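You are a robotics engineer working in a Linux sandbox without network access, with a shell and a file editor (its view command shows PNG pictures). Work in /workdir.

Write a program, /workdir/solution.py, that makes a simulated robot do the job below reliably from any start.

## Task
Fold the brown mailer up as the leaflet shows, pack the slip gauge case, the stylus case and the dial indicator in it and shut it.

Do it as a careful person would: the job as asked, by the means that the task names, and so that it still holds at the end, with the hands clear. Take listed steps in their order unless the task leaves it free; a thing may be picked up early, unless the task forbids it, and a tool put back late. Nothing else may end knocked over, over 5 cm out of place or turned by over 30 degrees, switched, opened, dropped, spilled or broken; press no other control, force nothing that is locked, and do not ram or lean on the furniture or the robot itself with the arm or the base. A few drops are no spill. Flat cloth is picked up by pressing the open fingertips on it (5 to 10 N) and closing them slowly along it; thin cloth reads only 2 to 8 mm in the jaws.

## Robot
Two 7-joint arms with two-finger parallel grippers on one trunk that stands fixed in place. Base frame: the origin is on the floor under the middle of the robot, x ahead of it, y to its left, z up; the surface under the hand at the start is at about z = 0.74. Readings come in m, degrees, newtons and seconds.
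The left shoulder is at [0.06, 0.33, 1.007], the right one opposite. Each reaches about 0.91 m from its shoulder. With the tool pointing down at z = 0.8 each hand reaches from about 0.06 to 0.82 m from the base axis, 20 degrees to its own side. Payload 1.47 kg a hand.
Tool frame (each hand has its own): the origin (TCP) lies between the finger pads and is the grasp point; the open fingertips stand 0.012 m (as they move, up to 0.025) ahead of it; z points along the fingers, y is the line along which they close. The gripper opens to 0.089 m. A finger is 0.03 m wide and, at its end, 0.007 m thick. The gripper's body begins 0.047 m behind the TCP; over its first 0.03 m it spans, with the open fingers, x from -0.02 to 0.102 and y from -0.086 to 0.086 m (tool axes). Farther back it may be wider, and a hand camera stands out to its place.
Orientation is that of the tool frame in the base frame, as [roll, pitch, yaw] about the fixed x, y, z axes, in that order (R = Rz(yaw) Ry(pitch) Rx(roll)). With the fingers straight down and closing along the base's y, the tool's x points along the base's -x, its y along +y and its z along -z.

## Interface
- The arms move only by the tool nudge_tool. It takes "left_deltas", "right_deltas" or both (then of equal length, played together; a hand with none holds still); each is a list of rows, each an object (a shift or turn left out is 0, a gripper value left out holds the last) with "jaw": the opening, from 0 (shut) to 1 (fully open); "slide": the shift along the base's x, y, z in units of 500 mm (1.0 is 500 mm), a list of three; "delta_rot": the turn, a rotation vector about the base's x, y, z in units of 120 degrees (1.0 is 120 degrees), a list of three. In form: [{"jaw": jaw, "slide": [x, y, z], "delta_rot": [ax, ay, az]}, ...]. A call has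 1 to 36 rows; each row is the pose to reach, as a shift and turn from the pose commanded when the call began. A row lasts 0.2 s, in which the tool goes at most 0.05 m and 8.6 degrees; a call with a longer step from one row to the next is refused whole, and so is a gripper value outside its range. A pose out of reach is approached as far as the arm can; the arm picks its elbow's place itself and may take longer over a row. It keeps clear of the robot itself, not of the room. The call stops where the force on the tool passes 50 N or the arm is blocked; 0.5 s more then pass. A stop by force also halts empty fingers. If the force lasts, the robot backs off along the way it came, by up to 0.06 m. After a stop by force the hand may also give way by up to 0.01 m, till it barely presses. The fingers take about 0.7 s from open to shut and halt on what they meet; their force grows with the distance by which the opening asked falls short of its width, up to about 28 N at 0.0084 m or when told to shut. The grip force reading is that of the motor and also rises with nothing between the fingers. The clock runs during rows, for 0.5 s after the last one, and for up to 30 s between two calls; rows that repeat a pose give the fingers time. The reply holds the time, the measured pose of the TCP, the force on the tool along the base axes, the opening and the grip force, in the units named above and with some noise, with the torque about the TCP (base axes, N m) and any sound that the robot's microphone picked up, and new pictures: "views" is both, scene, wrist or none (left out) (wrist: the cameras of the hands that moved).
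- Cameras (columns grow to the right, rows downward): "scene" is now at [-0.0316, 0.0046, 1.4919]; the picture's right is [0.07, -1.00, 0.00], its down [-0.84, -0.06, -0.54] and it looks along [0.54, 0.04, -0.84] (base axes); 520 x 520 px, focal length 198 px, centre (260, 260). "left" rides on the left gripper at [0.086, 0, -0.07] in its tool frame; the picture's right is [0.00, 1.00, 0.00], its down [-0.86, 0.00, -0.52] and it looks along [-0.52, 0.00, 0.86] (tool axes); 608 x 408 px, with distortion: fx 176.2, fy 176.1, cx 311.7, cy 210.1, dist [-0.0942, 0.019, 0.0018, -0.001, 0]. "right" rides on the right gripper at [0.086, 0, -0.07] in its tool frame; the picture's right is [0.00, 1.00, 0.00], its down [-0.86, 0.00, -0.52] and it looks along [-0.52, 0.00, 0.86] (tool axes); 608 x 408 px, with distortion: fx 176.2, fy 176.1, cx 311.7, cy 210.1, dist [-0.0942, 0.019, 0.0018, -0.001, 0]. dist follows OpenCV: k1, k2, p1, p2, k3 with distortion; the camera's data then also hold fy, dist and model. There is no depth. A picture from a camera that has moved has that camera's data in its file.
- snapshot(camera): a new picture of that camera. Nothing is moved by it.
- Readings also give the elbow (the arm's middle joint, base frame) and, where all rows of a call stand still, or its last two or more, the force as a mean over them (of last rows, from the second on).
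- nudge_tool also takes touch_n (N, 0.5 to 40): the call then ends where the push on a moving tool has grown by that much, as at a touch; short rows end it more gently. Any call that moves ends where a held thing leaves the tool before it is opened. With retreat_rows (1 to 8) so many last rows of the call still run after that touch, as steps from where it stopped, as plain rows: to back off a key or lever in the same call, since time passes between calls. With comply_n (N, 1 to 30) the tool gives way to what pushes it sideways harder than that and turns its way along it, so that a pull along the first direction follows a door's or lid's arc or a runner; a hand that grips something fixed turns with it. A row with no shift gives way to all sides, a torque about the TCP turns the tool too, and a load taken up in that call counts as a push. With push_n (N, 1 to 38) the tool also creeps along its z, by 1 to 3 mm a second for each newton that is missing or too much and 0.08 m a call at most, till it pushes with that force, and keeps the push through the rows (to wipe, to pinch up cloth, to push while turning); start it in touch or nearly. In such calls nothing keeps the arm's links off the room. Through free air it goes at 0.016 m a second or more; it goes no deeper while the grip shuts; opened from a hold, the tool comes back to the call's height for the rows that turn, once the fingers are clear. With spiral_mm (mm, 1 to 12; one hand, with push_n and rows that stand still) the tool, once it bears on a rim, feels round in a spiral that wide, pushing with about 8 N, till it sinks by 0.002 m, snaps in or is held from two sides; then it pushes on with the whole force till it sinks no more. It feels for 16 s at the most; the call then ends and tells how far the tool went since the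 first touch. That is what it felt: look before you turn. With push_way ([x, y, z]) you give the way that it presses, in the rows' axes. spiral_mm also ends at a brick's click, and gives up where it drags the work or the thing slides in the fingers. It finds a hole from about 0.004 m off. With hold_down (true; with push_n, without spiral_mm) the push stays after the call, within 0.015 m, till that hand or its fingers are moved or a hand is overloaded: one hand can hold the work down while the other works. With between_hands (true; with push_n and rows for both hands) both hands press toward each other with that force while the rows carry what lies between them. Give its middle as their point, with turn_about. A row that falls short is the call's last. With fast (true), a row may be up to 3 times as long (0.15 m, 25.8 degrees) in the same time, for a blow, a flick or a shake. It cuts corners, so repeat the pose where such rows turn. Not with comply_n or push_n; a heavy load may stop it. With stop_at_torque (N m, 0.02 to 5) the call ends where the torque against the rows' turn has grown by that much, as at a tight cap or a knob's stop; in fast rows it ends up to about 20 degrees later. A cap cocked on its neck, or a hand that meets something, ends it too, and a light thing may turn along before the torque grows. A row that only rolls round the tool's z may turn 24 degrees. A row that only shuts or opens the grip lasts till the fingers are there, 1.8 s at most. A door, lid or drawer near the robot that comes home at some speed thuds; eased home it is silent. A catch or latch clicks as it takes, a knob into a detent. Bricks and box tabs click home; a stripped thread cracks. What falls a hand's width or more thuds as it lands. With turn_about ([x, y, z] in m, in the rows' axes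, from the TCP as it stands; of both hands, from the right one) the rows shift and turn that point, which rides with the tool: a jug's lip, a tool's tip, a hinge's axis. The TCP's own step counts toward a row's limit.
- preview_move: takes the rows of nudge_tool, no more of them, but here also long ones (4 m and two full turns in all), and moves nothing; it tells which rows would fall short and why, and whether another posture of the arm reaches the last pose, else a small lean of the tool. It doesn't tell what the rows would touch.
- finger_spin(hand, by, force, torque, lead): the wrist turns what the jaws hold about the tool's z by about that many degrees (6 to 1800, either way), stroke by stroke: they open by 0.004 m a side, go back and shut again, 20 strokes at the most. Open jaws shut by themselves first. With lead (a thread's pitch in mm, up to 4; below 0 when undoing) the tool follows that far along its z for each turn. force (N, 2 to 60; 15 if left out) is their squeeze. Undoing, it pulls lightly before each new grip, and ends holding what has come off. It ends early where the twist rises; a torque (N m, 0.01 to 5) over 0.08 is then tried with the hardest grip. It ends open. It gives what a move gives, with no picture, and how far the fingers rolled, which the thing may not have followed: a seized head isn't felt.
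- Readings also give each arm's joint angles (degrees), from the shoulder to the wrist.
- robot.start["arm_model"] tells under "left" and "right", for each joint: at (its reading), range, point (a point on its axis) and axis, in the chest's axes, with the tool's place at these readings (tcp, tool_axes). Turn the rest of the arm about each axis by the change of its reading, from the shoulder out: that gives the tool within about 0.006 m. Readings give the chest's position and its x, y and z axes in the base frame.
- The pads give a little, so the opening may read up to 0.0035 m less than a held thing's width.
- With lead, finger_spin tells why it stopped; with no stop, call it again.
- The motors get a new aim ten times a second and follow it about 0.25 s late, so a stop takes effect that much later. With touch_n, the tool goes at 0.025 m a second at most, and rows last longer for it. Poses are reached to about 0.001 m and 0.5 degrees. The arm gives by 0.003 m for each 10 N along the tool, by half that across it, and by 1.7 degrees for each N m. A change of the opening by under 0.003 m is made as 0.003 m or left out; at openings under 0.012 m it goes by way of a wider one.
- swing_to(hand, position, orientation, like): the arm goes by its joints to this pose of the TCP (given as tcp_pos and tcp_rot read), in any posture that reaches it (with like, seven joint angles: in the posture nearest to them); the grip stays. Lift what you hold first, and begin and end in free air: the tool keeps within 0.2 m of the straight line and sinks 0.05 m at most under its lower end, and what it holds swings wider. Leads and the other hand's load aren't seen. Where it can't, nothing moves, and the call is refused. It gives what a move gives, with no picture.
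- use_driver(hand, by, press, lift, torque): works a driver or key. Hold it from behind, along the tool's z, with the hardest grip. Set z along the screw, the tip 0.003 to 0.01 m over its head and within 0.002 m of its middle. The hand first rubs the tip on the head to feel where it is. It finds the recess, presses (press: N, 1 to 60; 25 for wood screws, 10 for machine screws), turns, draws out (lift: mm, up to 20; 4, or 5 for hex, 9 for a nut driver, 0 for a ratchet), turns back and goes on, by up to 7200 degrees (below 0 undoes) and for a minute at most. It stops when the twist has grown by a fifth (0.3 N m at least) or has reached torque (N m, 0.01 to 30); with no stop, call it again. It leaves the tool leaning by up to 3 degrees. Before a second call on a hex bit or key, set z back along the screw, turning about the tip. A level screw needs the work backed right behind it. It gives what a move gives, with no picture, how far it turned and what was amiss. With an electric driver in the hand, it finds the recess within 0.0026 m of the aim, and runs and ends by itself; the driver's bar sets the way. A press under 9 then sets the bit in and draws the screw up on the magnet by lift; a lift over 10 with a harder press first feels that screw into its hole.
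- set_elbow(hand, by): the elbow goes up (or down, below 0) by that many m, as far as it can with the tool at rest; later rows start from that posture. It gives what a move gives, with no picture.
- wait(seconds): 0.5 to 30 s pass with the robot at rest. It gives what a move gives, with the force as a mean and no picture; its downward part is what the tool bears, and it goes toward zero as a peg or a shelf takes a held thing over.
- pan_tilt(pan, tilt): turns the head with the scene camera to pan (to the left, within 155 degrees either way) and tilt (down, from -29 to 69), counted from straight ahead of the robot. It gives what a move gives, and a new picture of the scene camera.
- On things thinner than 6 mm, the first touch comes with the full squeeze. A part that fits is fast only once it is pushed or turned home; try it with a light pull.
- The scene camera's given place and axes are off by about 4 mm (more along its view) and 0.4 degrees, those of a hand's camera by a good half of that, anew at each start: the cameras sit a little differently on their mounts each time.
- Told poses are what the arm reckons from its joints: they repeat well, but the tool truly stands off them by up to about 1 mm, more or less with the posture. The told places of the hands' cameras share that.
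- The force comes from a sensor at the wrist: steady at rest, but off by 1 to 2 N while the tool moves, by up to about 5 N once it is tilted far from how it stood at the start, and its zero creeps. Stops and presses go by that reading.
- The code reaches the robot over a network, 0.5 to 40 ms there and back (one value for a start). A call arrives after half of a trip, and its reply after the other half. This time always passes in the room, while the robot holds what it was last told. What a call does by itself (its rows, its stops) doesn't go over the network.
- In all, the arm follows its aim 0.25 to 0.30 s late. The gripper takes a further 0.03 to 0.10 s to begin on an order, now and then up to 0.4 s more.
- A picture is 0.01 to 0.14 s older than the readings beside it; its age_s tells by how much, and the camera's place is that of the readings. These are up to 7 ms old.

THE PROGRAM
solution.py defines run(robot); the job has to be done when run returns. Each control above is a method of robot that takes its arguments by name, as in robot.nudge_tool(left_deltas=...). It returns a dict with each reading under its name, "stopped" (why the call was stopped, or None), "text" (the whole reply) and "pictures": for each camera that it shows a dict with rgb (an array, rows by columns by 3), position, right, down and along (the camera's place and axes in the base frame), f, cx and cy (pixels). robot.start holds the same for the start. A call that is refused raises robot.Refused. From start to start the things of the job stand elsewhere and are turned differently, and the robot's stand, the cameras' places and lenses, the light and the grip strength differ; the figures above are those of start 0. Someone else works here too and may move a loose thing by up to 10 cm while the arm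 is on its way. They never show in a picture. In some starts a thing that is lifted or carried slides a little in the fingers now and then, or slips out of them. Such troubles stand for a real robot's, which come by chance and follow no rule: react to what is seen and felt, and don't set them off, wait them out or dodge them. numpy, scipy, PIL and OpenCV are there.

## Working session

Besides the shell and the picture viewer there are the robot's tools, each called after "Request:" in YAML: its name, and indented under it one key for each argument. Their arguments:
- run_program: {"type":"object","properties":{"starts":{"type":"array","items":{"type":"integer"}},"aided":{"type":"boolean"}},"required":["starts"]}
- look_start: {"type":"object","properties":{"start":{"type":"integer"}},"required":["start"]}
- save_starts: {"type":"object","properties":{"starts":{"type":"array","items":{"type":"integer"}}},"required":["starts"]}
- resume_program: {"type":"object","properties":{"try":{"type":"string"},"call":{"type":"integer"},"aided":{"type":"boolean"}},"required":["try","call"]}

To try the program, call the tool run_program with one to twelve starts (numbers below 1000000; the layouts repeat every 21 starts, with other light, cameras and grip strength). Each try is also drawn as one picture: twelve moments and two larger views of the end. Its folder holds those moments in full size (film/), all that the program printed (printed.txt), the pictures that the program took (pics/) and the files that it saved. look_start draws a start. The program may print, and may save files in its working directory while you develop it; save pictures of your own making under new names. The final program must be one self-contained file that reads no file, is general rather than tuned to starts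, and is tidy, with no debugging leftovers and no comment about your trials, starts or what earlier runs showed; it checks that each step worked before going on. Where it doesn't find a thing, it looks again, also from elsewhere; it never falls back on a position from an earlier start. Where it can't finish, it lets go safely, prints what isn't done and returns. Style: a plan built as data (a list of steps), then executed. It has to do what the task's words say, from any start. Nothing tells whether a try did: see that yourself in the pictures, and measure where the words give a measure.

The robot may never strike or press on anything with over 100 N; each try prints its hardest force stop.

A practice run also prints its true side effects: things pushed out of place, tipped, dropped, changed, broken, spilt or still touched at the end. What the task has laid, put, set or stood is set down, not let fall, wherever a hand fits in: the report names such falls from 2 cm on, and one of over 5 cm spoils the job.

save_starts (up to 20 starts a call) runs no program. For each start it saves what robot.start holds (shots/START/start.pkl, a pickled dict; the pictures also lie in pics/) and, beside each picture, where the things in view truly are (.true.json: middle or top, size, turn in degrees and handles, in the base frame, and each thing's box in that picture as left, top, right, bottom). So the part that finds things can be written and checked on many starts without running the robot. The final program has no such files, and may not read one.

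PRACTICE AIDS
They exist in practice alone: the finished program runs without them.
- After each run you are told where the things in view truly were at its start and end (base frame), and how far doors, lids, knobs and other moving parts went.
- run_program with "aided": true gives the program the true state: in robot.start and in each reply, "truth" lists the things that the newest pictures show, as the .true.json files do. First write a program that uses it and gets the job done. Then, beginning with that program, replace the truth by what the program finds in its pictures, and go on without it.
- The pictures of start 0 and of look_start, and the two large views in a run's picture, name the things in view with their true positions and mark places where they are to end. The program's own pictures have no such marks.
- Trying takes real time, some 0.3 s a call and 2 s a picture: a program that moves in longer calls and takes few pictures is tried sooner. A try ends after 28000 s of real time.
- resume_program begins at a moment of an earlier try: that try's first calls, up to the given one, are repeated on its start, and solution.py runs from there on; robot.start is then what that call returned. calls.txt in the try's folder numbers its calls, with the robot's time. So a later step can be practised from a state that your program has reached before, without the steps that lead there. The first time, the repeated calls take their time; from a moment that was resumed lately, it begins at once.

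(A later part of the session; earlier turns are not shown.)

View /workdir/runs/073_start246/film.png

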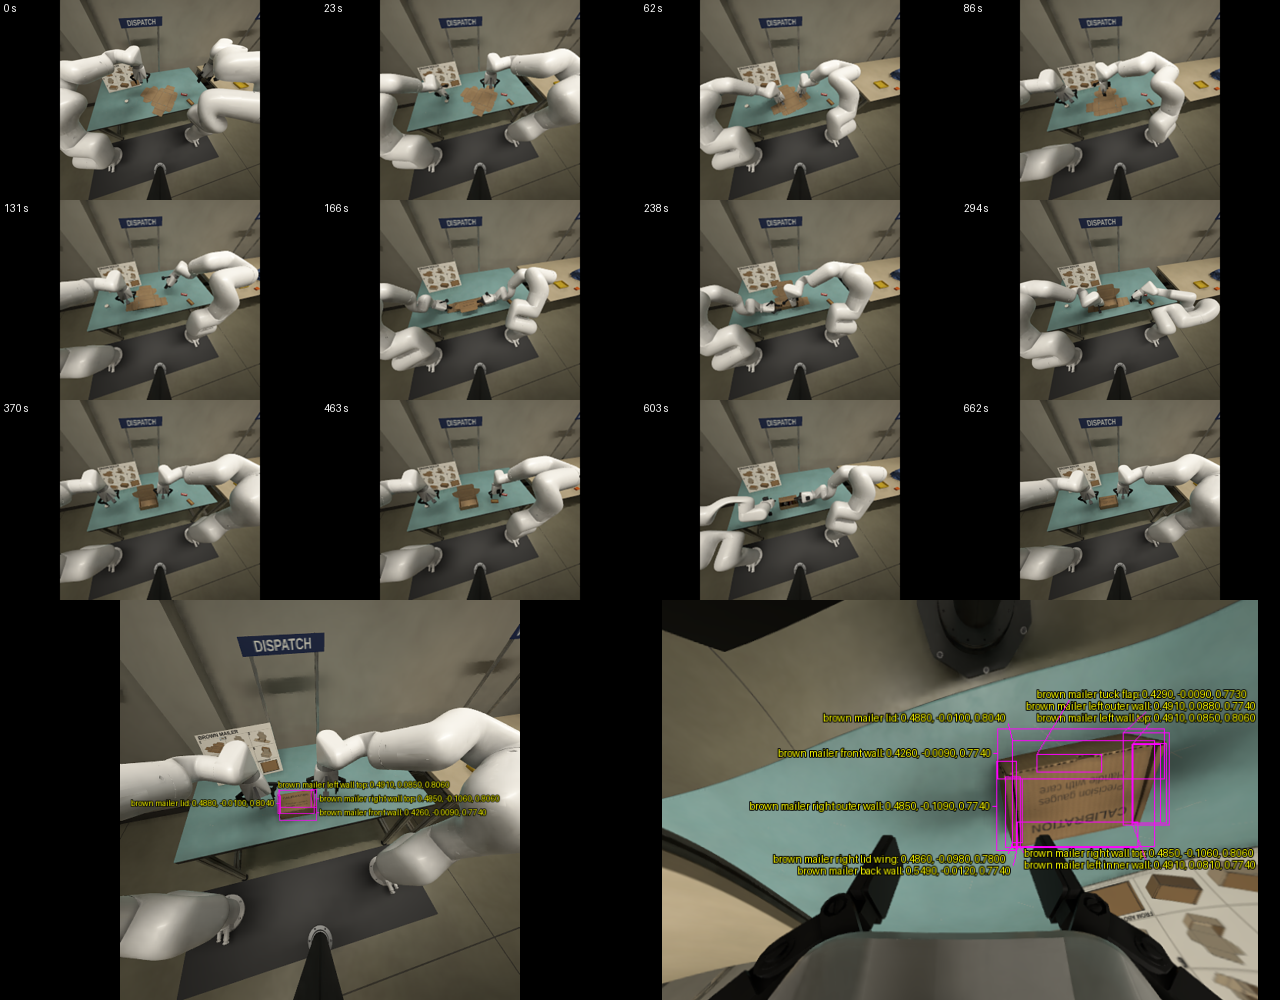

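```bash
cd /workdir/runs; ls 073_start246; ls 073_start246/pics | grep png | tail -22 | tr '\n' ' '; echo; tail -12 073_start246/calls.txt | cut -c1-160; cat 073_start246/printed.txt; cmp /workdir/solution.py /tmp/final_v2.py && echo same
```

```text
calls.txt
film
film.png
pics
printed.txt
solution.py
283_right.png 298_left.png 299_right.png 303_right.png 319_left.png 320_right.png 322_left.png 323_right.png 326_right.png 342_left.png 343_right.png 345_left.png 346_right.png 349_left.png 360_left.png 361_right.png 363_left.png 364_right.png 375_left.png 376_right.png 410_left.png 411_right.png 
358 637.3 s nudge_tool
359 638.5 s nudge_tool
360 639.8 s nudge_tool
361 645.9 s swing_to
362 647.3 s nudge_tool
363 650.5 s swing_to
364 652.7 s nudge_tool
365 652.7 s snapshot
366 652.8 s snapshot
367 655.2 s nudge_tool
368 660.2 s nudge_tool
369 662.0 s nudge_tool
Could not pack the slip gauge case: the slip gauge case slipped out of the fingers.
Could not pack the slip gauge case: the slip gauge case slipped out of the fingers.
Could not pack the slip gauge case: the slip gauge case slipped out of the fingers.
The mailer is folded, packed and shut.
same
```

```bash
cd /workdir/runs; python3 - <<'E'
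import glob
from PIL import Image, ImageDraw
ds=sorted(glob.glob('073_start*'))
W,H=300,230
for k,name in ((-3,'open'),(-1,'shut')):
    M=Image.new('RGB',(W*4,H*3))
    for i,d in enumerate(ds):
        f=sorted(glob.glob(d+'/pics/*_right.png'))[k]
        im=Image.open(f).convert('RGB').crop((290,80,560,287)).resize((W,H)).rotate(180)
        ImageDraw.Draw(im).text((4,4),d[-3:],fill='yellow')
        M.paste(im,(W*(i%4),H*(i//4)))
    M.save(f'/tmp/final_{name}.png')
E
grep -h -c slipped 073_*/printed.txt | tr '\n' ' '
```

```text
1 0 0 0 3 0 0 2 1 1 0 0 
```

View /tmp/final_open.png

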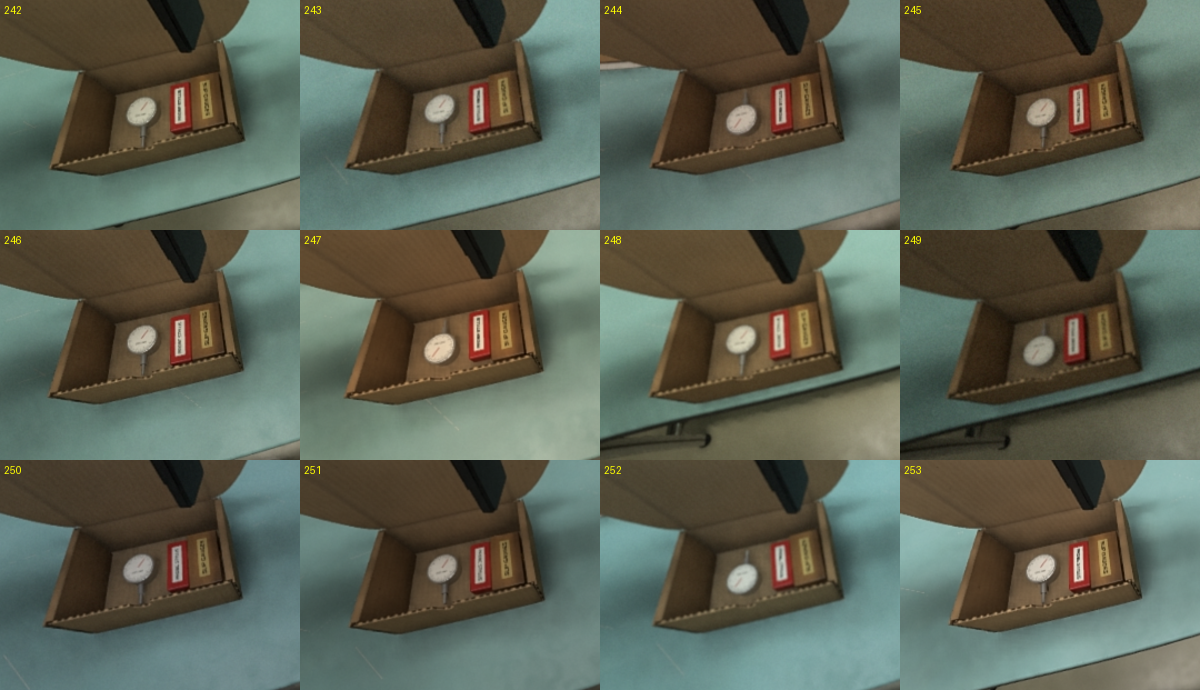

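View /tmp/final_shut.png

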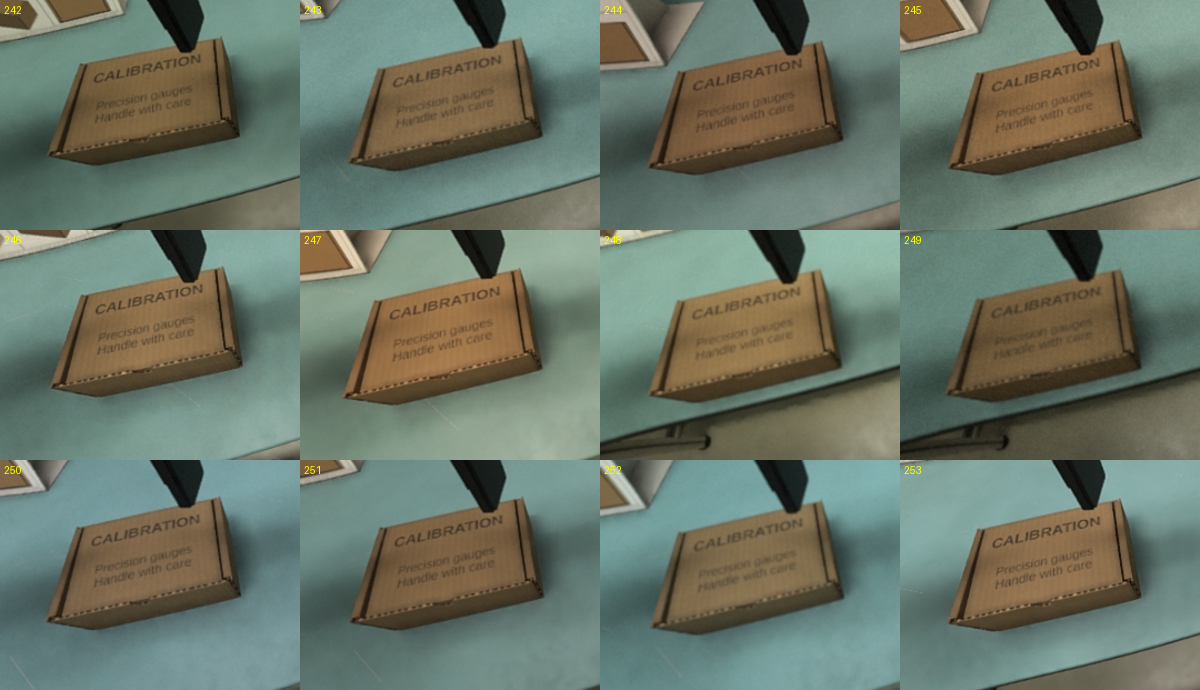

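Request:
run_program:
  starts: [254,255,256,257,258,259,260,261,262]

```text
start 254: the program ran to its end; ended at 606 s after 337 calls; force stops 0; side effects: none; picture: runs/074_start254/film.png
truly, at the start (base frame, m): brown mailer middle [0.531, -0.12, 0.741], turned -57.0 degrees; slip gauge case middle [0.764, -0.301, 0.749], turned 99.0 degrees; brown mailer inside top [0.534, -0.118, 0.743], turned -57.0 degrees; stylus case middle [0.611, -0.393, 0.748], turned 36.0 degrees; dial indicator middle [0.665, 0.35, 0.748], turned -178.0 degrees; brown mailer right front ear middle [0.52, -0.273, 0.741], turned to -0.0 degrees (shut 90.0, open 0.0); brown mailer right inner wall middle [0.641, -0.289, 0.741], turned to 0.0 degrees (shut 90.0, open 0.0); brown mailer right wall top middle [0.622, -0.26, 0.741], turned to 0.0 degrees (shut 90.0, open 0.0); brown mailer right outer wall middle [0.602, -0.23, 0.741], turned to 0.0 degrees (shut 90.0, open 0.0); brown mailer left inner wall middle [0.421, 0.05, 0.741], turned to 0.0 degrees (shut 90.0, open 0.0); brown mailer left wall top middle [0.44, 0.02, 0.741], turned to 0.0 degrees (shut 90.0, open 0.0); brown mailer front wall middle [0.452, -0.171, 0.741], turned to 0.0 degrees (shut 90.0, open 0.0); brown mailer left back ear middle [0.542, 0.033, 0.741], turned to 0.0 degrees (shut 90.0, open 0.0); brown mailer left outer wall middle [0.459, -0.01, 0.741], turned to 0.0 degrees (shut 90.0, open 0.0); brown mailer right back ear middle [0.675, -0.172, 0.741], turned to 0.0 degrees (shut 90.0, open 0.0); brown mailer left lid wing middle [0.627, 0.075, 0.741], turned to 0.0 degrees (shut 90.0, open 0.0)
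truly, at the end (base frame, m): brown mailer left wall top middle [0.5, 0.086, 0.806], turned to 92.6 degrees (shut 90.0, open 0.0); brown mailer right wall top middle [0.499, -0.105, 0.806], turned to 91.9 degrees (shut 90.0, open 0.0); brown mailer right lid wing middle [0.499, -0.097, 0.78], turned to 88.4 degrees (shut 90.0, open 0.0); brown mailer left lid wing middle [0.5, 0.078, 0.78], turned to 89.1 degrees (shut 90.0, open 0.0); brown mailer right outer wall middle [0.499, -0.108, 0.774], turned to 89.6 degrees (shut 90.0, open 0.0); brown mailer left outer wall middle [0.5, 0.089, 0.774], turned to 89.6 degrees (shut 90.0, open 0.0); brown mailer right inner wall middle [0.499, -0.101, 0.774], turned to 88.1 degrees (shut 90.0, open 0.0); brown mailer left inner wall middle [0.5, 0.082, 0.774], turned to 86.8 degrees (shut 90.0, open 0.0); brown mailer lid middle [0.5, -0.01, 0.804], turned to 91.0 degrees (shut 90.0, open 0.0); brown mailer front wall middle [0.437, -0.009, 0.774], turned to 89.2 degrees (shut 90.0, open 0.0); brown mailer tuck flap middle [0.44, -0.009, 0.773], turned to 88.6 degrees (shut 90.0, open 0.0); brown mailer back wall middle [0.56, -0.01, 0.774], turned to 91.2 degrees (shut 90.0, open 0.0)
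truly, parts that move: brown mailer right front ear turns from 90 (shut) to 0 (open) degrees: -0 at the start, -0 to 172 on the way, 89.6 at the end; brown mailer right inner wall turns from 90 (shut) to 0 (open) degrees: 0 at the start, 0 to 109.7 on the way, 88.1 at the end; brown mailer right wall top turns from 90 (shut) to 0 (open) degrees: 0 at the start, 0 to 98.2 on the way, 91.9 at the end; brown mailer right outer wall turns from 90 (shut) to 0 (open) degrees: 0 at the start, -0.1 to 90.5 on the way, 89.6 at the end; brown mailer left inner wall turns from 90 (shut) to 0 (open) degrees: 0 at the start, 0 to 109.4 on the way, 86.8 at the end; brown mailer left wall top turns from 90 (shut) to 0 (open) degrees: 0 at the start, -0.7 to 99 on the way, 92.6 at the end; brown mailer front wall turns from 90 (shut) to 0 (open) degrees: 0 at the start, 0 to 133.4 on the way, 89.2 at the end; brown mailer left back ear turns from 90 (shut) to 0 (open) degrees: 0 at the start, -6.4 to 172 on the way, 89.6 at the end
Could not make room and slide the blank to the work place: the stylus case slipped out of the fingers.
The mailer is folded, packed and shut.

start 255: the program ran to its end; ended at 651 s after 373 calls; force stops 0; side effects: none; picture: runs/074_start255/film.png
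truly, at the start (base frame, m): brown mailer middle [0.568, -0.117, 0.741], turned -140.0 degrees; slip gauge case middle [0.354, -0.309, 0.749], turned 143.0 degrees; brown mailer inside top [0.571, -0.12, 0.743], turned -140.0 degrees; stylus case middle [0.469, -0.378, 0.748], turned 73.0 degrees; dial indicator middle [0.4, 0.201, 0.748], turned 48.0 degrees; brown mailer front wall middle [0.509, -0.045, 0.741], turned to 0.0 degrees (shut 90.0, open 0.0); brown mailer left front ear middle [0.603, 0.032, 0.741], turned to -0.0 degrees (shut 90.0, open 0.0); brown mailer right inner wall middle [0.413, -0.246, 0.741], turned to 0.0 degrees (shut 90.0, open 0.0); brown mailer right wall top middle [0.44, -0.224, 0.741], turned to 0.0 degrees (shut 90.0, open 0.0); brown mailer right back ear middle [0.534, -0.267, 0.741], turned to 0.0 degrees (shut 90.0, open 0.0); brown mailer right front ear middle [0.415, -0.124, 0.741], turned to -0.0 degrees (shut 90.0, open 0.0); brown mailer right outer wall middle [0.468, -0.201, 0.741], turned to 0.0 degrees (shut 90.0, open 0.0); brown mailer right lid wing middle [0.603, -0.332, 0.741], turned to 0.0 degrees (shut 90.0, open 0.0); brown mailer left outer wall middle [0.669, -0.033, 0.741], turned to 0.0 degrees (shut 90.0, open 0.0); brown mailer left wall top middle [0.697, -0.01, 0.741], turned to 0.0 degrees (shut 90.0, open 0.0); brown mailer left inner wall middle [0.724, 0.012, 0.741], turned to 0.0 degrees (shut 90.0, open 0.0)
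truly, at the end (base frame, m): brown mailer left wall top middle [0.478, 0.087, 0.806], turned to 92.6 degrees (shut 90.0, open 0.0); brown mailer right wall top middle [0.477, -0.104, 0.806], turned to 92.1 degrees (shut 90.0, open 0.0); brown mailer left lid wing middle [0.478, 0.079, 0.78], turned to 89.1 degrees (shut 90.0, open 0.0); brown mailer right lid wing middle [0.477, -0.096, 0.78], turned to 88.0 degrees (shut 90.0, open 0.0); brown mailer left outer wall middle [0.478, 0.09, 0.774], turned to 89.6 degrees (shut 90.0, open 0.0); brown mailer right outer wall middle [0.477, -0.107, 0.774], turned to 89.6 degrees (shut 90.0, open 0.0); brown mailer left inner wall middle [0.478, 0.083, 0.774], turned to 86.7 degrees (shut 90.0, open 0.0); brown mailer right inner wall middle [0.477, -0.1, 0.774], turned to 88.3 degrees (shut 90.0, open 0.0); brown mailer lid middle [0.477, -0.009, 0.804], turned to 91.0 degrees (shut 90.0, open 0.0); brown mailer front wall middle [0.415, -0.008, 0.774], turned to 89.2 degrees (shut 90.0, open 0.0); brown mailer tuck flap middle [0.418, -0.008, 0.773], turned to 88.6 degrees (shut 90.0, open 0.0); brown mailer back wall middle [0.538, -0.009, 0.774], turned to 91.2 degrees (shut 90.0, open 0.0); leaflet middle [0.769, 0.39, 0.873], turned -104.0 degrees
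truly, parts that move: brown mailer front wall turns from 90 (shut) to 0 (open) degrees: 0 at the start, 0 to 134.5 on the way, 89.2 at the end; brown mailer left front ear turns from 90 (shut) to 0 (open) degrees: -0 at the start, -0.7 to 172 on the way, 89.5 at the end; brown mailer right inner wall turns from 90 (shut) to 0 (open) degrees: 0 at the start, 0 to 109.5 on the way, 88.3 at the end; brown mailer right wall top turns from 90 (shut) to 0 (open) degrees: 0 at the start, 0 to 98.4 on the way, 92.1 at the end; brown mailer right back ear turns from 90 (shut) to 0 (open) degrees: 0 at the start, -6.1 to 172 on the way, 89.5 at the end; brown mailer right front ear turns from 90 (shut) to 0 (open) degrees: -0 at the start, -0.6 to 172 on the way, 89.5 at the end; brown mailer right outer wall turns from 90 (shut) to 0 (open) degrees: 0 at the start, -0.1 to 90.4 on the way, 89.6 at the end; brown mailer right lid wing turns from 90 (shut) to 0 (open) degrees: 0 at the start, -4 to 91.1 on the way, 88 at the end
Could not pack the dial indicator: the dial indicator slipped out of the fingers.
The mailer is folded, packed and shut.

start 256: the program ran to its end; ended at 645 s after 358 calls; force stops 0; side effects: none; picture: runs/074_start256/film.png
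truly, at the start (base frame, m): brown mailer middle [0.517, 0.112, 0.741], turned 45.0 degrees; slip gauge case middle [0.506, -0.218, 0.749], turned 51.0 degrees; brown mailer inside top [0.514, 0.115, 0.743], turned 45.0 degrees; stylus case middle [0.638, -0.21, 0.748], turned 12.0 degrees; dial indicator middle [0.465, 0.409, 0.748], turned 56.0 degrees; brown mailer right lid wing middle [0.462, 0.323, 0.741], turned to 0.0 degrees (shut 90.0, open 0.0); brown mailer lid middle [0.384, 0.243, 0.741], turned to -0.0 degrees (shut 90.0, open 0.0); brown mailer left front ear middle [0.497, -0.04, 0.741], turned to -0.0 degrees (shut 90.0, open 0.0); brown mailer right back ear middle [0.537, 0.264, 0.741], turned to 0.0 degrees (shut 90.0, open 0.0); brown mailer left inner wall middle [0.375, -0.032, 0.741], turned to 0.0 degrees (shut 90.0, open 0.0); brown mailer back wall middle [0.45, 0.178, 0.741], turned to -0.0 degrees (shut 90.0, open 0.0); brown mailer tuck flap middle [0.321, 0.305, 0.741], turned to -0.0 degrees (shut 90.0, open 0.0); brown mailer left wall top middle [0.4, -0.007, 0.741], turned to 0.0 degrees (shut 90.0, open 0.0); brown mailer left outer wall middle [0.425, 0.019, 0.741], turned to 0.0 degrees (shut 90.0, open 0.0); brown mailer right outer wall middle [0.609, 0.205, 0.741], turned to 0.0 degrees (shut 90.0, open 0.0); brown mailer left lid wing middle [0.305, 0.164, 0.741], turned to 0.0 degrees (shut 90.0, open 0.0)
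truly, at the end (base frame, m): brown mailer left wall top middle [0.498, 0.086, 0.806], turned to 91.6 degrees (shut 90.0, open 0.0); brown mailer right wall top middle [0.494, -0.104, 0.806], turned to 92.1 degrees (shut 90.0, open 0.0); brown mailer left lid wing middle [0.498, 0.078, 0.78], turned to 89.1 degrees (shut 90.0, open 0.0); brown mailer left outer wall middle [0.498, 0.089, 0.774], turned to 89.6 degrees (shut 90.0, open 0.0); brown mailer right lid wing middle [0.495, -0.097, 0.78], turned to 88.7 degrees (shut 90.0, open 0.0); brown mailer right outer wall middle [0.494, -0.108, 0.774], turned to 89.6 degrees (shut 90.0, open 0.0); brown mailer left inner wall middle [0.498, 0.082, 0.774], turned to 87.8 degrees (shut 90.0, open 0.0); brown mailer right inner wall middle [0.495, -0.101, 0.774], turned to 87.6 degrees (shut 90.0, open 0.0); brown mailer lid middle [0.497, -0.009, 0.804], turned to 91.0 degrees (shut 90.0, open 0.0); brown mailer front wall middle [0.434, -0.008, 0.774], turned to 89.2 degrees (shut 90.0, open 0.0); brown mailer tuck flap middle [0.437, -0.008, 0.773], turned to 88.6 degrees (shut 90.0, open 0.0); brown mailer back wall middle [0.557, -0.01, 0.774], turned to 91.2 degrees (shut 90.0, open 0.0)
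truly, parts that move: brown mailer right lid wing turns from 90 (shut) to 0 (open) degrees: 0 at the start, -4.6 to 91.7 on the way, 88.7 at the end; brown mailer lid turns from 90 (shut) to 0 (open) degrees: -0 at the start, -2.6 to 91 on the way, 91 at the end; brown mailer left front ear turns from 90 (shut) to 0 (open) degrees: -0 at the start, -1.9 to 172 on the way, 89.5 at the end; brown mailer right back ear turns from 90 (shut) to 0 (open) degrees: 0 at the start, -6.2 to 172 on the way, 89.6 at the end; brown mailer left inner wall turns from 90 (shut) to 0 (open) degrees: 0 at the start, 0 to 109.5 on the way, 87.8 at the end; brown mailer back wall turns from 90 (shut) to 0 (open) degrees: -0 at the start, -0.4 to 91.2 on the way, 91.2 at the end; brown mailer tuck flap turns from 90 (shut) to 0 (open) degrees: -0 at the start, -0 to 116.8 on the way, 88.6 at the end; brown mailer left wall top turns from 90 (shut) to 0 (open) degrees: 0 at the start, -0.7 to 99.3 on the way, 91.6 at the end
The mailer is folded, packed and shut.

start 257: the program ran to its end; ended at 587 s after 320 calls; force stops 0; side effects: none; picture: runs/074_start257/film.png
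truly, at the start (base frame, m): brown mailer middle [0.533, 0.061, 0.741], turned -72.0 degrees; slip gauge case middle [0.455, -0.161, 0.749], turned -162.0 degrees; brown mailer inside top [0.537, 0.063, 0.743], turned -72.0 degrees; stylus case middle [0.38, -0.051, 0.748], turned -154.0 degrees; dial indicator middle [0.654, 0.424, 0.748], turned 61.0 degrees; brown mailer right inner wall middle [0.596, -0.131, 0.741], turned to 0.0 degrees (shut 90.0, open 0.0); brown mailer left inner wall middle [0.47, 0.254, 0.741], turned to 0.0 degrees (shut 90.0, open 0.0); brown mailer left wall top middle [0.481, 0.22, 0.741], turned to 0.0 degrees (shut 90.0, open 0.0); brown mailer right wall top middle [0.585, -0.097, 0.741], turned to 0.0 degrees (shut 90.0, open 0.0); brown mailer left outer wall middle [0.492, 0.186, 0.741], turned to 0.0 degrees (shut 90.0, open 0.0); brown mailer right outer wall middle [0.574, -0.063, 0.741], turned to 0.0 degrees (shut 90.0, open 0.0); brown mailer right front ear middle [0.483, -0.084, 0.741], turned to -0.0 degrees (shut 90.0, open 0.0); brown mailer left front ear middle [0.407, 0.149, 0.741], turned to -0.0 degrees (shut 90.0, open 0.0); brown mailer left back ear middle [0.583, 0.207, 0.741], turned to 0.0 degrees (shut 90.0, open 0.0); brown mailer right back ear middle [0.659, -0.026, 0.741], turned to 0.0 degrees (shut 90.0, open 0.0); brown mailer left lid wing middle [0.676, 0.225, 0.741], turned to 0.0 degrees (shut 90.0, open 0.0)
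truly, at the end (base frame, m): brown mailer left wall top middle [0.505, 0.087, 0.806], turned to 93.0 degrees (shut 90.0, open 0.0); brown mailer right wall top middle [0.503, -0.104, 0.806], turned to 91.6 degrees (shut 90.0, open 0.0); brown mailer left lid wing middle [0.505, 0.079, 0.78], turned to 89.1 degrees (shut 90.0, open 0.0); brown mailer left outer wall middle [0.505, 0.09, 0.774], turned to 89.6 degrees (shut 90.0, open 0.0); brown mailer right lid wing middle [0.503, -0.096, 0.78], turned to 89.1 degrees (shut 90.0, open 0.0); brown mailer left inner wall middle [0.505, 0.083, 0.774], turned to 86.3 degrees (shut 90.0, open 0.0); brown mailer right outer wall middle [0.503, -0.107, 0.774], turned to 89.6 degrees (shut 90.0, open 0.0); brown mailer right inner wall middle [0.503, -0.1, 0.774], turned to 87.8 degrees (shut 90.0, open 0.0); brown mailer lid middle [0.504, -0.008, 0.804], turned to 91.0 degrees (shut 90.0, open 0.0); brown mailer front wall middle [0.442, -0.008, 0.774], turned to 89.2 degrees (shut 90.0, open 0.0); brown mailer tuck flap middle [0.445, -0.008, 0.773], turned to 88.6 degrees (shut 90.0, open 0.0); brown mailer back wall middle [0.564, -0.009, 0.774], turned to 91.2 degrees (shut 90.0, open 0.0)
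truly, parts that move: brown mailer right inner wall turns from 90 (shut) to 0 (open) degrees: 0 at the start, 0 to 103.7 on the way, 87.8 at the end; brown mailer left inner wall turns from 90 (shut) to 0 (open) degrees: 0 at the start, 0 to 99.9 on the way, 86.3 at the end; brown mailer left wall top turns from 90 (shut) to 0 (open) degrees: 0 at the start, -0.7 to 98.7 on the way, 93 at the end; brown mailer right wall top turns from 90 (shut) to 0 (open) degrees: 0 at the start, 0 to 98.2 on the way, 91.6 at the end; brown mailer left outer wall turns from 90 (shut) to 0 (open) degrees: 0 at the start, -0.1 to 90.4 on the way, 89.6 at the end; brown mailer right outer wall turns from 90 (shut) to 0 (open) degrees: 0 at the start, 0 to 90.4 on the way, 89.6 at the end; brown mailer right front ear turns from 90 (shut) to 0 (open) degrees: -0 at the start, -0.1 to 172 on the way, 89.8 at the end; brown mailer left front ear turns from 90 (shut) to 0 (open) degrees: -0 at the start, -0.1 to 172 on the way, 89.5 at the end
The mailer is folded, packed and shut.

start 258: the program ran to its end; ended at 615 s after 342 calls; force stops 0; side effects: none; picture: runs/074_start258/film.png
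truly, at the start (base frame, m): brown mailer middle [0.475, -0.025, 0.741], turned -41.0 degrees; slip gauge case middle [0.553, -0.343, 0.749], turned 88.0 degrees; brown mailer inside top [0.478, -0.022, 0.743], turned -41.0 degrees; stylus case middle [0.404, -0.259, 0.748], turned 49.0 degrees; dial indicator middle [0.562, 0.285, 0.748], turned 18.0 degrees; brown mailer left back ear middle [0.443, 0.125, 0.741], turned to 0.0 degrees (shut 90.0, open 0.0); brown mailer left lid wing middle [0.513, 0.189, 0.741], turned to 0.0 degrees (shut 90.0, open 0.0); brown mailer left outer wall middle [0.376, 0.06, 0.741], turned to 0.0 degrees (shut 90.0, open 0.0); brown mailer left wall top middle [0.349, 0.084, 0.741], turned to 0.0 degrees (shut 90.0, open 0.0); brown mailer left inner wall middle [0.322, 0.107, 0.741], turned to 0.0 degrees (shut 90.0, open 0.0); brown mailer back wall middle [0.537, 0.046, 0.741], turned to -0.0 degrees (shut 90.0, open 0.0); brown mailer lid middle [0.597, 0.116, 0.741], turned to -0.0 degrees (shut 90.0, open 0.0); brown mailer left front ear middle [0.322, -0.015, 0.741], turned to -0.0 degrees (shut 90.0, open 0.0); brown mailer tuck flap middle [0.655, 0.183, 0.741], turned to -0.0 degrees (shut 90.0, open 0.0); brown mailer front wall middle [0.414, -0.096, 0.741], turned to 0.0 degrees (shut 90.0, open 0.0); brown mailer right front ear middle [0.507, -0.176, 0.741], turned to -0.0 degrees (shut 90.0, open 0.0)
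truly, at the end (base frame, m): brown mailer left wall top middle [0.499, 0.083, 0.807], turned to 90.4 degrees (shut 90.0, open 0.0); brown mailer right wall top middle [0.496, -0.107, 0.806], turned to 90.9 degrees (shut 90.0, open 0.0); brown mailer left lid wing middle [0.499, 0.075, 0.78], turned to 89.1 degrees (shut 90.0, open 0.0); brown mailer right lid wing middle [0.497, -0.1, 0.78], turned to 88.9 degrees (shut 90.0, open 0.0); brown mailer left outer wall middle [0.499, 0.086, 0.774], turned to 89.6 degrees (shut 90.0, open 0.0); brown mailer right outer wall middle [0.496, -0.111, 0.774], turned to 89.6 degrees (shut 90.0, open 0.0); brown mailer left inner wall middle [0.499, 0.079, 0.774], turned to 89.0 degrees (shut 90.0, open 0.0); brown mailer right inner wall middle [0.497, -0.104, 0.774], turned to 88.6 degrees (shut 90.0, open 0.0); brown mailer lid middle [0.498, -0.012, 0.804], turned to 91.0 degrees (shut 90.0, open 0.0); brown mailer front wall middle [0.436, -0.012, 0.774], turned to 89.2 degrees (shut 90.0, open 0.0); brown mailer tuck flap middle [0.439, -0.012, 0.773], turned to 88.6 degrees (shut 90.0, open 0.0); brown mailer back wall middle [0.558, -0.013, 0.774], turned to 91.2 degrees (shut 90.0, open 0.0)
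truly, parts that move: brown mailer left back ear turns from 90 (shut) to 0 (open) degrees: 0 at the start, -6.2 to 172 on the way, 89.5 at the end; brown mailer left lid wing turns from 90 (shut) to 0 (open) degrees: 0 at the start, -4.7 to 90.7 on the way, 89.1 at the end; brown mailer left outer wall turns from 90 (shut) to 0 (open) degrees: 0 at the start, -0.3 to 90.4 on the way, 89.6 at the end; brown mailer left wall top turns from 90 (shut) to 0 (open) degrees: 0 at the start, -0.7 to 99.1 on the way, 90.4 at the end; brown mailer left inner wall turns from 90 (shut) to 0 (open) degrees: 0 at the start, 0 to 108.7 on the way, 89 at the end; brown mailer back wall turns from 90 (shut) to 0 (open) degrees: -0 at the start, -0 to 91.2 on the way, 91.2 at the end; brown mailer lid turns from 90 (shut) to 0 (open) degrees: -0 at the start, -3.1 to 91 on the way, 91 at the end; brown mailer left front ear turns from 90 (shut) to 0 (open) degrees: -0 at the start, -0.1 to 172 on the way, 89.5 at the end
The mailer is folded, packed and shut.

start 259: the program ran to its end; ended at 575 s after 322 calls; force stops 0; side effects: none; picture: runs/074_start259/film.png
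truly, at the start (base frame, m): brown mailer middle [0.46, 0.044, 0.741], turned -85.0 degrees; slip gauge case middle [0.461, -0.329, 0.749], turned 128.0 degrees; brown mailer inside top [0.464, 0.045, 0.743], turned -85.0 degrees; stylus case middle [0.682, -0.268, 0.748], turned -74.0 degrees; dial indicator middle [0.582, 0.28, 0.748], turned 108.0 degrees; brown mailer left outer wall middle [0.45, 0.175, 0.741], turned to 0.0 degrees (shut 90.0, open 0.0); brown mailer left wall top middle [0.447, 0.211, 0.741], turned to 0.0 degrees (shut 90.0, open 0.0); brown mailer left front ear middle [0.358, 0.159, 0.741], turned to -0.0 degrees (shut 90.0, open 0.0); brown mailer left inner wall middle [0.444, 0.246, 0.741], turned to 0.0 degrees (shut 90.0, open 0.0); brown mailer left back ear middle [0.543, 0.174, 0.741], turned to 0.0 degrees (shut 90.0, open 0.0); brown mailer front wall middle [0.367, 0.037, 0.741], turned to 0.0 degrees (shut 90.0, open 0.0); brown mailer back wall middle [0.554, 0.052, 0.741], turned to -0.0 degrees (shut 90.0, open 0.0); brown mailer left lid wing middle [0.638, 0.17, 0.741], turned to 0.0 degrees (shut 90.0, open 0.0); brown mailer lid middle [0.646, 0.059, 0.741], turned to -0.0 degrees (shut 90.0, open 0.0); brown mailer right outer wall middle [0.47, -0.086, 0.741], turned to 0.0 degrees (shut 90.0, open 0.0); brown mailer right front ear middle [0.377, -0.085, 0.741], turned to -0.0 degrees (shut 90.0, open 0.0)
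truly, at the end (base frame, m): brown mailer left wall top middle [0.499, 0.086, 0.806], turned to 90.8 degrees (shut 90.0, open 0.0); brown mailer right wall top middle [0.496, -0.105, 0.806], turned to 91.2 degrees (shut 90.0, open 0.0); brown mailer left lid wing middle [0.499, 0.078, 0.78], turned to 89.1 degrees (shut 90.0, open 0.0); brown mailer right lid wing middle [0.497, -0.097, 0.78], turned to 89.1 degrees (shut 90.0, open 0.0); brown mailer left outer wall middle [0.499, 0.089, 0.774], turned to 89.6 degrees (shut 90.0, open 0.0); brown mailer right outer wall middle [0.496, -0.108, 0.774], turned to 89.6 degrees (shut 90.0, open 0.0); brown mailer left inner wall middle [0.499, 0.082, 0.774], turned to 88.6 degrees (shut 90.0, open 0.0); brown mailer right inner wall middle [0.496, -0.101, 0.774], turned to 88.1 degrees (shut 90.0, open 0.0); brown mailer lid middle [0.498, -0.009, 0.804], turned to 91.0 degrees (shut 90.0, open 0.0); brown mailer front wall middle [0.435, -0.009, 0.774], turned to 89.2 degrees (shut 90.0, open 0.0); brown mailer tuck flap middle [0.438, -0.009, 0.773], turned to 88.6 degrees (shut 90.0, open 0.0); brown mailer back wall middle [0.558, -0.01, 0.774], turned to 91.2 degrees (shut 90.0, open 0.0)
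truly, parts that move: brown mailer left outer wall turns from 90 (shut) to 0 (open) degrees: 0 at the start, -0.2 to 90.4 on the way, 89.6 at the end; brown mailer left wall top turns from 90 (shut) to 0 (open) degrees: 0 at the start, -0.7 to 98.3 on the way, 90.8 at the end; brown mailer left front ear turns from 90 (shut) to 0 (open) degrees: -0 at the start, -1 to 172 on the way, 89.6 at the end; brown mailer left inner wall turns from 90 (shut) to 0 (open) degrees: 0 at the start, 0 to 109.5 on the way, 88.6 at the end; brown mailer left back ear turns from 90 (shut) to 0 (open) degrees: 0 at the start, -6.2 to 172 on the way, 89.6 at the end; brown mailer front wall turns from 90 (shut) to 0 (open) degrees: 0 at the start, 0 to 134.8 on the way, 89.2 at the end; brown mailer back wall turns from 90 (shut) to 0 (open) degrees: -0 at the start, -0.1 to 91.2 on the way, 91.2 at the end; brown mailer left lid wing turns from 90 (shut) to 0 (open) degrees: 0 at the start, -4.8 to 90.3 on the way, 89.1 at the end
The mailer is folded, packed and shut.

start 260: the program ran to its end; ended at 594 s after 318 calls; force stops 0; side effects: none; picture: runs/074_start260/film.png
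truly, at the start (base frame, m): brown mailer middle [0.46, 0.08, 0.741], turned -57.0 degrees; slip gauge case middle [0.344, -0.241, 0.749], turned 14.0 degrees; brown mailer inside top [0.463, 0.083, 0.743], turned -57.0 degrees; stylus case middle [0.541, -0.206, 0.748], turned 148.0 degrees; dial indicator middle [0.421, 0.407, 0.748], turned 74.0 degrees; brown mailer right front ear middle [0.448, -0.073, 0.741], turned to -0.0 degrees (shut 90.0, open 0.0); brown mailer right inner wall middle [0.569, -0.089, 0.741], turned to 0.0 degrees (shut 90.0, open 0.0); brown mailer right wall top middle [0.55, -0.06, 0.741], turned to 0.0 degrees (shut 90.0, open 0.0); brown mailer right outer wall middle [0.53, -0.03, 0.741], turned to 0.0 degrees (shut 90.0, open 0.0); brown mailer left wall top middle [0.369, 0.221, 0.741], turned to 0.0 degrees (shut 90.0, open 0.0); brown mailer left outer wall middle [0.389, 0.191, 0.741], turned to 0.0 degrees (shut 90.0, open 0.0); brown mailer left inner wall middle [0.35, 0.25, 0.741], turned to 0.0 degrees (shut 90.0, open 0.0); brown mailer left back ear middle [0.471, 0.234, 0.741], turned to 0.0 degrees (shut 90.0, open 0.0); brown mailer front wall middle [0.381, 0.03, 0.741], turned to 0.0 degrees (shut 90.0, open 0.0); brown mailer left front ear middle [0.315, 0.133, 0.741], turned to -0.0 degrees (shut 90.0, open 0.0); brown mailer left lid wing middle [0.557, 0.275, 0.741], turned to 0.0 degrees (shut 90.0, open 0.0)
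truly, at the end (base frame, m): brown mailer left wall top middle [0.499, 0.086, 0.806], turned to 92.4 degrees (shut 90.0, open 0.0); brown mailer right wall top middle [0.497, -0.104, 0.806], turned to 91.9 degrees (shut 90.0, open 0.0); brown mailer left lid wing middle [0.5, 0.078, 0.78], turned to 89.1 degrees (shut 90.0, open 0.0); brown mailer right lid wing middle [0.497, -0.097, 0.78], turned to 88.0 degrees (shut 90.0, open 0.0); brown mailer left outer wall middle [0.5, 0.09, 0.774], turned to 89.6 degrees (shut 90.0, open 0.0); brown mailer right outer wall middle [0.497, -0.108, 0.774], turned to 89.6 degrees (shut 90.0, open 0.0); brown mailer left inner wall middle [0.499, 0.082, 0.774], turned to 87.0 degrees (shut 90.0, open 0.0); brown mailer right inner wall middle [0.497, -0.101, 0.774], turned to 88.5 degrees (shut 90.0, open 0.0); brown mailer lid middle [0.498, -0.009, 0.804], turned to 91.0 degrees (shut 90.0, open 0.0); brown mailer front wall middle [0.436, -0.008, 0.774], turned to 89.2 degrees (shut 90.0, open 0.0); brown mailer tuck flap middle [0.439, -0.008, 0.773], turned to 88.6 degrees (shut 90.0, open 0.0); brown mailer back wall middle [0.559, -0.01, 0.774], turned to 91.2 degrees (shut 90.0, open 0.0)
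truly, parts that move: brown mailer right front ear turns from 90 (shut) to 0 (open) degrees: -0 at the start, -0.7 to 172 on the way, 89.5 at the end; brown mailer right inner wall turns from 90 (shut) to 0 (open) degrees: 0 at the start, 0 to 104.3 on the way, 88.5 at the end; brown mailer right wall top turns from 90 (shut) to 0 (open) degrees: 0 at the start, 0 to 97.6 on the way, 91.9 at the end; brown mailer right outer wall turns from 90 (shut) to 0 (open) degrees: 0 at the start, -0.1 to 90.5 on the way, 89.6 at the end; brown mailer left wall top turns from 90 (shut) to 0 (open) degrees: 0 at the start, -0.7 to 98.3 on the way, 92.4 at the end; brown mailer left outer wall turns from 90 (shut) to 0 (open) degrees: 0 at the start, 0 to 90.4 on the way, 89.6 at the end; brown mailer left inner wall turns from 90 (shut) to 0 (open) degrees: 0 at the start, 0 to 103.4 on the way, 87 at the end; brown mailer left back ear turns from 90 (shut) to 0 (open) degrees: 0 at the start, -6 to 172 on the way, 89.6 at the end
The mailer is folded, packed and shut.

start 261: the program ran to its end; ended at 572 s after 322 calls; force stops 0; side effects: none; picture: runs/074_start261/film.png
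truly, at the start (base frame, m): brown mailer middle [0.468, -0.032, 0.741], turned -106.0 degrees; slip gauge case middle [0.486, -0.341, 0.749], turned -47.0 degrees; brown mailer inside top [0.472, -0.033, 0.743], turned -106.0 degrees; stylus case middle [0.707, -0.271, 0.748], turned -86.0 degrees; dial indicator middle [0.556, 0.395, 0.748], turned 161.0 degrees; brown mailer left front ear middle [0.413, 0.112, 0.741], turned to -0.0 degrees (shut 90.0, open 0.0); brown mailer left outer wall middle [0.505, 0.094, 0.741], turned to 0.0 degrees (shut 90.0, open 0.0); brown mailer left wall top middle [0.515, 0.128, 0.741], turned to 0.0 degrees (shut 90.0, open 0.0); brown mailer left inner wall middle [0.525, 0.162, 0.741], turned to 0.0 degrees (shut 90.0, open 0.0); brown mailer front wall middle [0.378, -0.006, 0.741], turned to 0.0 degrees (shut 90.0, open 0.0); brown mailer left back ear middle [0.591, 0.06, 0.741], turned to 0.0 degrees (shut 90.0, open 0.0); brown mailer right wall top middle [0.422, -0.192, 0.741], turned to 0.0 degrees (shut 90.0, open 0.0); brown mailer right inner wall middle [0.412, -0.226, 0.741], turned to 0.0 degrees (shut 90.0, open 0.0); brown mailer right outer wall middle [0.432, -0.158, 0.741], turned to 0.0 degrees (shut 90.0, open 0.0); brown mailer right front ear middle [0.345, -0.124, 0.741], turned to -0.0 degrees (shut 90.0, open 0.0); brown mailer right back ear middle [0.523, -0.175, 0.741], turned to 0.0 degrees (shut 90.0, open 0.0)
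truly, at the end (base frame, m): brown mailer left wall top middle [0.503, 0.085, 0.806], turned to 91.8 degrees (shut 90.0, open 0.0); brown mailer right wall top middle [0.499, -0.105, 0.806], turned to 92.0 degrees (shut 90.0, open 0.0); brown mailer left lid wing middle [0.503, 0.078, 0.78], turned to 89.1 degrees (shut 90.0, open 0.0); brown mailer left outer wall middle [0.503, 0.089, 0.774], turned to 89.6 degrees (shut 90.0, open 0.0); brown mailer right lid wing middle [0.5, -0.097, 0.78], turned to 88.3 degrees (shut 90.0, open 0.0); brown mailer left inner wall middle [0.503, 0.082, 0.774], turned to 87.6 degrees (shut 90.0, open 0.0); brown mailer right outer wall middle [0.499, -0.108, 0.774], turned to 89.6 degrees (shut 90.0, open 0.0); brown mailer right inner wall middle [0.499, -0.101, 0.774], turned to 88.1 degrees (shut 90.0, open 0.0); brown mailer lid middle [0.501, -0.01, 0.804], turned to 91.0 degrees (shut 90.0, open 0.0); brown mailer front wall middle [0.439, -0.008, 0.774], turned to 89.2 degrees (shut 90.0, open 0.0); brown mailer tuck flap middle [0.442, -0.009, 0.773], turned to 88.6 degrees (shut 90.0, open 0.0); brown mailer back wall middle [0.562, -0.011, 0.774], turned to 91.2 degrees (shut 90.0, open 0.0)
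truly, parts that move: brown mailer left front ear turns from 90 (shut) to 0 (open) degrees: -0 at the start, -1.3 to 172 on the way, 89.5 at the end; brown mailer left outer wall turns from 90 (shut) to 0 (open) degrees: 0 at the start, 0 to 90.4 on the way, 89.6 at the end; brown mailer left wall top turns from 90 (shut) to 0 (open) degrees: 0 at the start, -0.7 to 99.1 on the way, 91.8 at the end; brown mailer left inner wall turns from 90 (shut) to 0 (open) degrees: 0 at the start, 0 to 109 on the way, 87.6 at the end; brown mailer front wall turns from 90 (shut) to 0 (open) degrees: 0 at the start, 0 to 135 on the way, 89.2 at the end; brown mailer left back ear turns from 90 (shut) to 0 (open) degrees: 0 at the start, -6.3 to 172 on the way, 89.5 at the end; brown mailer right wall top turns from 90 (shut) to 0 (open) degrees: 0 at the start, 0 to 98.8 on the way, 92 at the end; brown mailer right inner wall turns from 90 (shut) to 0 (open) degrees: 0 at the start, 0 to 109.6 on the way, 88.1 at the end
The mailer is folded, packed and shut.

start 262: the program ran to its end; ended at 652 s after 366 calls; force stops 0; side effects: none; picture: runs/074_start262/film.png
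truly, at the start (base frame, m): brown mailer middle [0.538, 0.05, 0.741], turned -105.0 degrees; slip gauge case middle [0.395, -0.307, 0.749], turned 161.0 degrees; brown mailer inside top [0.542, 0.049, 0.743], turned -105.0 degrees; stylus case middle [0.561, -0.338, 0.748], turned 43.0 degrees; dial indicator middle [0.404, 0.35, 0.748], turned 21.0 degrees; brown mailer front wall middle [0.447, 0.075, 0.741], turned to 0.0 degrees (shut 90.0, open 0.0); brown mailer right inner wall middle [0.485, -0.145, 0.741], turned to 0.0 degrees (shut 90.0, open 0.0); brown mailer left front ear middle [0.48, 0.193, 0.741], turned to -0.0 degrees (shut 90.0, open 0.0); brown mailer right wall top middle [0.494, -0.111, 0.741], turned to 0.0 degrees (shut 90.0, open 0.0); brown mailer right front ear middle [0.416, -0.044, 0.741], turned to -0.0 degrees (shut 90.0, open 0.0); brown mailer right outer wall middle [0.504, -0.076, 0.741], turned to 0.0 degrees (shut 90.0, open 0.0); brown mailer right back ear middle [0.595, -0.092, 0.741], turned to 0.0 degrees (shut 90.0, open 0.0); brown mailer left outer wall middle [0.572, 0.177, 0.741], turned to 0.0 degrees (shut 90.0, open 0.0); brown mailer left wall top middle [0.581, 0.211, 0.741], turned to 0.0 degrees (shut 90.0, open 0.0); brown mailer left inner wall middle [0.59, 0.246, 0.741], turned to 0.0 degrees (shut 90.0, open 0.0); brown mailer back wall middle [0.629, 0.026, 0.741], turned to -0.0 degrees (shut 90.0, open 0.0)
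truly, at the end (base frame, m): brown mailer left wall top middle [0.496, 0.084, 0.806], turned to 90.8 degrees (shut 90.0, open 0.0); brown mailer right wall top middle [0.496, -0.107, 0.806], turned to 92.0 degrees (shut 90.0, open 0.0); brown mailer right lid wing middle [0.497, -0.099, 0.78], turned to 88.0 degrees (shut 90.0, open 0.0); brown mailer left lid wing middle [0.496, 0.076, 0.78], turned to 89.1 degrees (shut 90.0, open 0.0); brown mailer right outer wall middle [0.496, -0.11, 0.774], turned to 89.6 degrees (shut 90.0, open 0.0); brown mailer left outer wall middle [0.496, 0.087, 0.774], turned to 89.6 degrees (shut 90.0, open 0.0); brown mailer right inner wall middle [0.496, -0.103, 0.774], turned to 88.4 degrees (shut 90.0, open 0.0); brown mailer left inner wall middle [0.496, 0.08, 0.774], turned to 88.6 degrees (shut 90.0, open 0.0); brown mailer lid middle [0.496, -0.011, 0.804], turned to 91.0 degrees (shut 90.0, open 0.0); brown mailer front wall middle [0.434, -0.011, 0.774], turned to 89.2 degrees (shut 90.0, open 0.0); brown mailer tuck flap middle [0.437, -0.011, 0.773], turned to 88.6 degrees (shut 90.0, open 0.0); brown mailer back wall middle [0.557, -0.011, 0.774], turned to 91.2 degrees (shut 90.0, open 0.0)
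truly, parts that move: brown mailer front wall turns from 90 (shut) to 0 (open) degrees: 0 at the start, 0 to 134.5 on the way, 89.2 at the end; brown mailer right inner wall turns from 90 (shut) to 0 (open) degrees: 0 at the start, 0 to 109 on the way, 88.4 at the end; brown mailer left front ear turns from 90 (shut) to 0 (open) degrees: -0 at the start, -0.5 to 172 on the way, 89.5 at the end; brown mailer right wall top turns from 90 (shut) to 0 (open) degrees: 0 at the start, 0 to 98.7 on the way, 92 at the end; brown mailer right front ear turns from 90 (shut) to 0 (open) degrees: -0 at the start, -0.4 to 172 on the way, 89.5 at the end; brown mailer right outer wall turns from 90 (shut) to 0 (open) degrees: 0 at the start, 0 to 90.4 on the way, 89.6 at the end; brown mailer right back ear turns from 90 (shut) to 0 (open) degrees: 0 at the start, -6.6 to 172 on the way, 89.6 at the end; brown mailer left outer wall turns from 90 (shut) to 0 (open) degrees: 0 at the start, -0.1 to 90.4 on the way, 89.6 at the end
Could not make room and slide the blank to the work place: the dial indicator slipped out of the fingers.
Could not pack the slip gauge case: the slip gauge case slipped out of the fingers.
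The mailer is folded, packed and shut.
```

```bash
cd /workdir/runs; python3 - <<'E'
import glob
from PIL import Image, ImageDraw
ds=sorted(glob.glob('074_start*'))
W,H=220,170
M=Image.new('RGB',(W*6,H*3))
for i,d in enumerate(ds):
    for j,k in enumerate((-3,-1)):
        f=sorted(glob.glob(d+'/pics/*_right.png'))[k]
        im=Image.open(f).convert('RGB').crop((290,80,560,287)).resize((W,H)).rotate(180)
        ImageDraw.Draw(im).text((4,4),d[-3:],fill='yellow')
        M.paste(im,(W*(2*(i%3)+j),H*(i//3)))
M.save('/tmp/final_b.png')
E
grep -h -c slipped 073_*/printed.txt 074_*/printed.txt | tr '\n' ' '; echo; cat 073_*/printed.txt 074_*/printed.txt | sort | uniq -c; cmp /workdir/solution.py 074_start262/solution.py && echo same
```

```text
1 0 0 0 3 0 0 2 1 1 0 0 1 1 0 0 0 0 0 0 2 
      1 Could not make room and slide the blank to the work place: the dial indicator slipped out of the fingers.
      1 Could not make room and slide the blank to the work place: the slip gauge case slipped out of the fingers.
      1 Could not make room and slide the blank to the work place: the stylus case slipped out of the fingers.
      2 Could not pack the dial indicator: the dial indicator slipped out of the fingers.
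      6 Could not pack the slip gauge case: the slip gauge case slipped out of the fingers.
      1 Could not pack the stylus case: the stylus case slipped out of the fingers.
     21 The mailer is folded, packed and shut.
same
```

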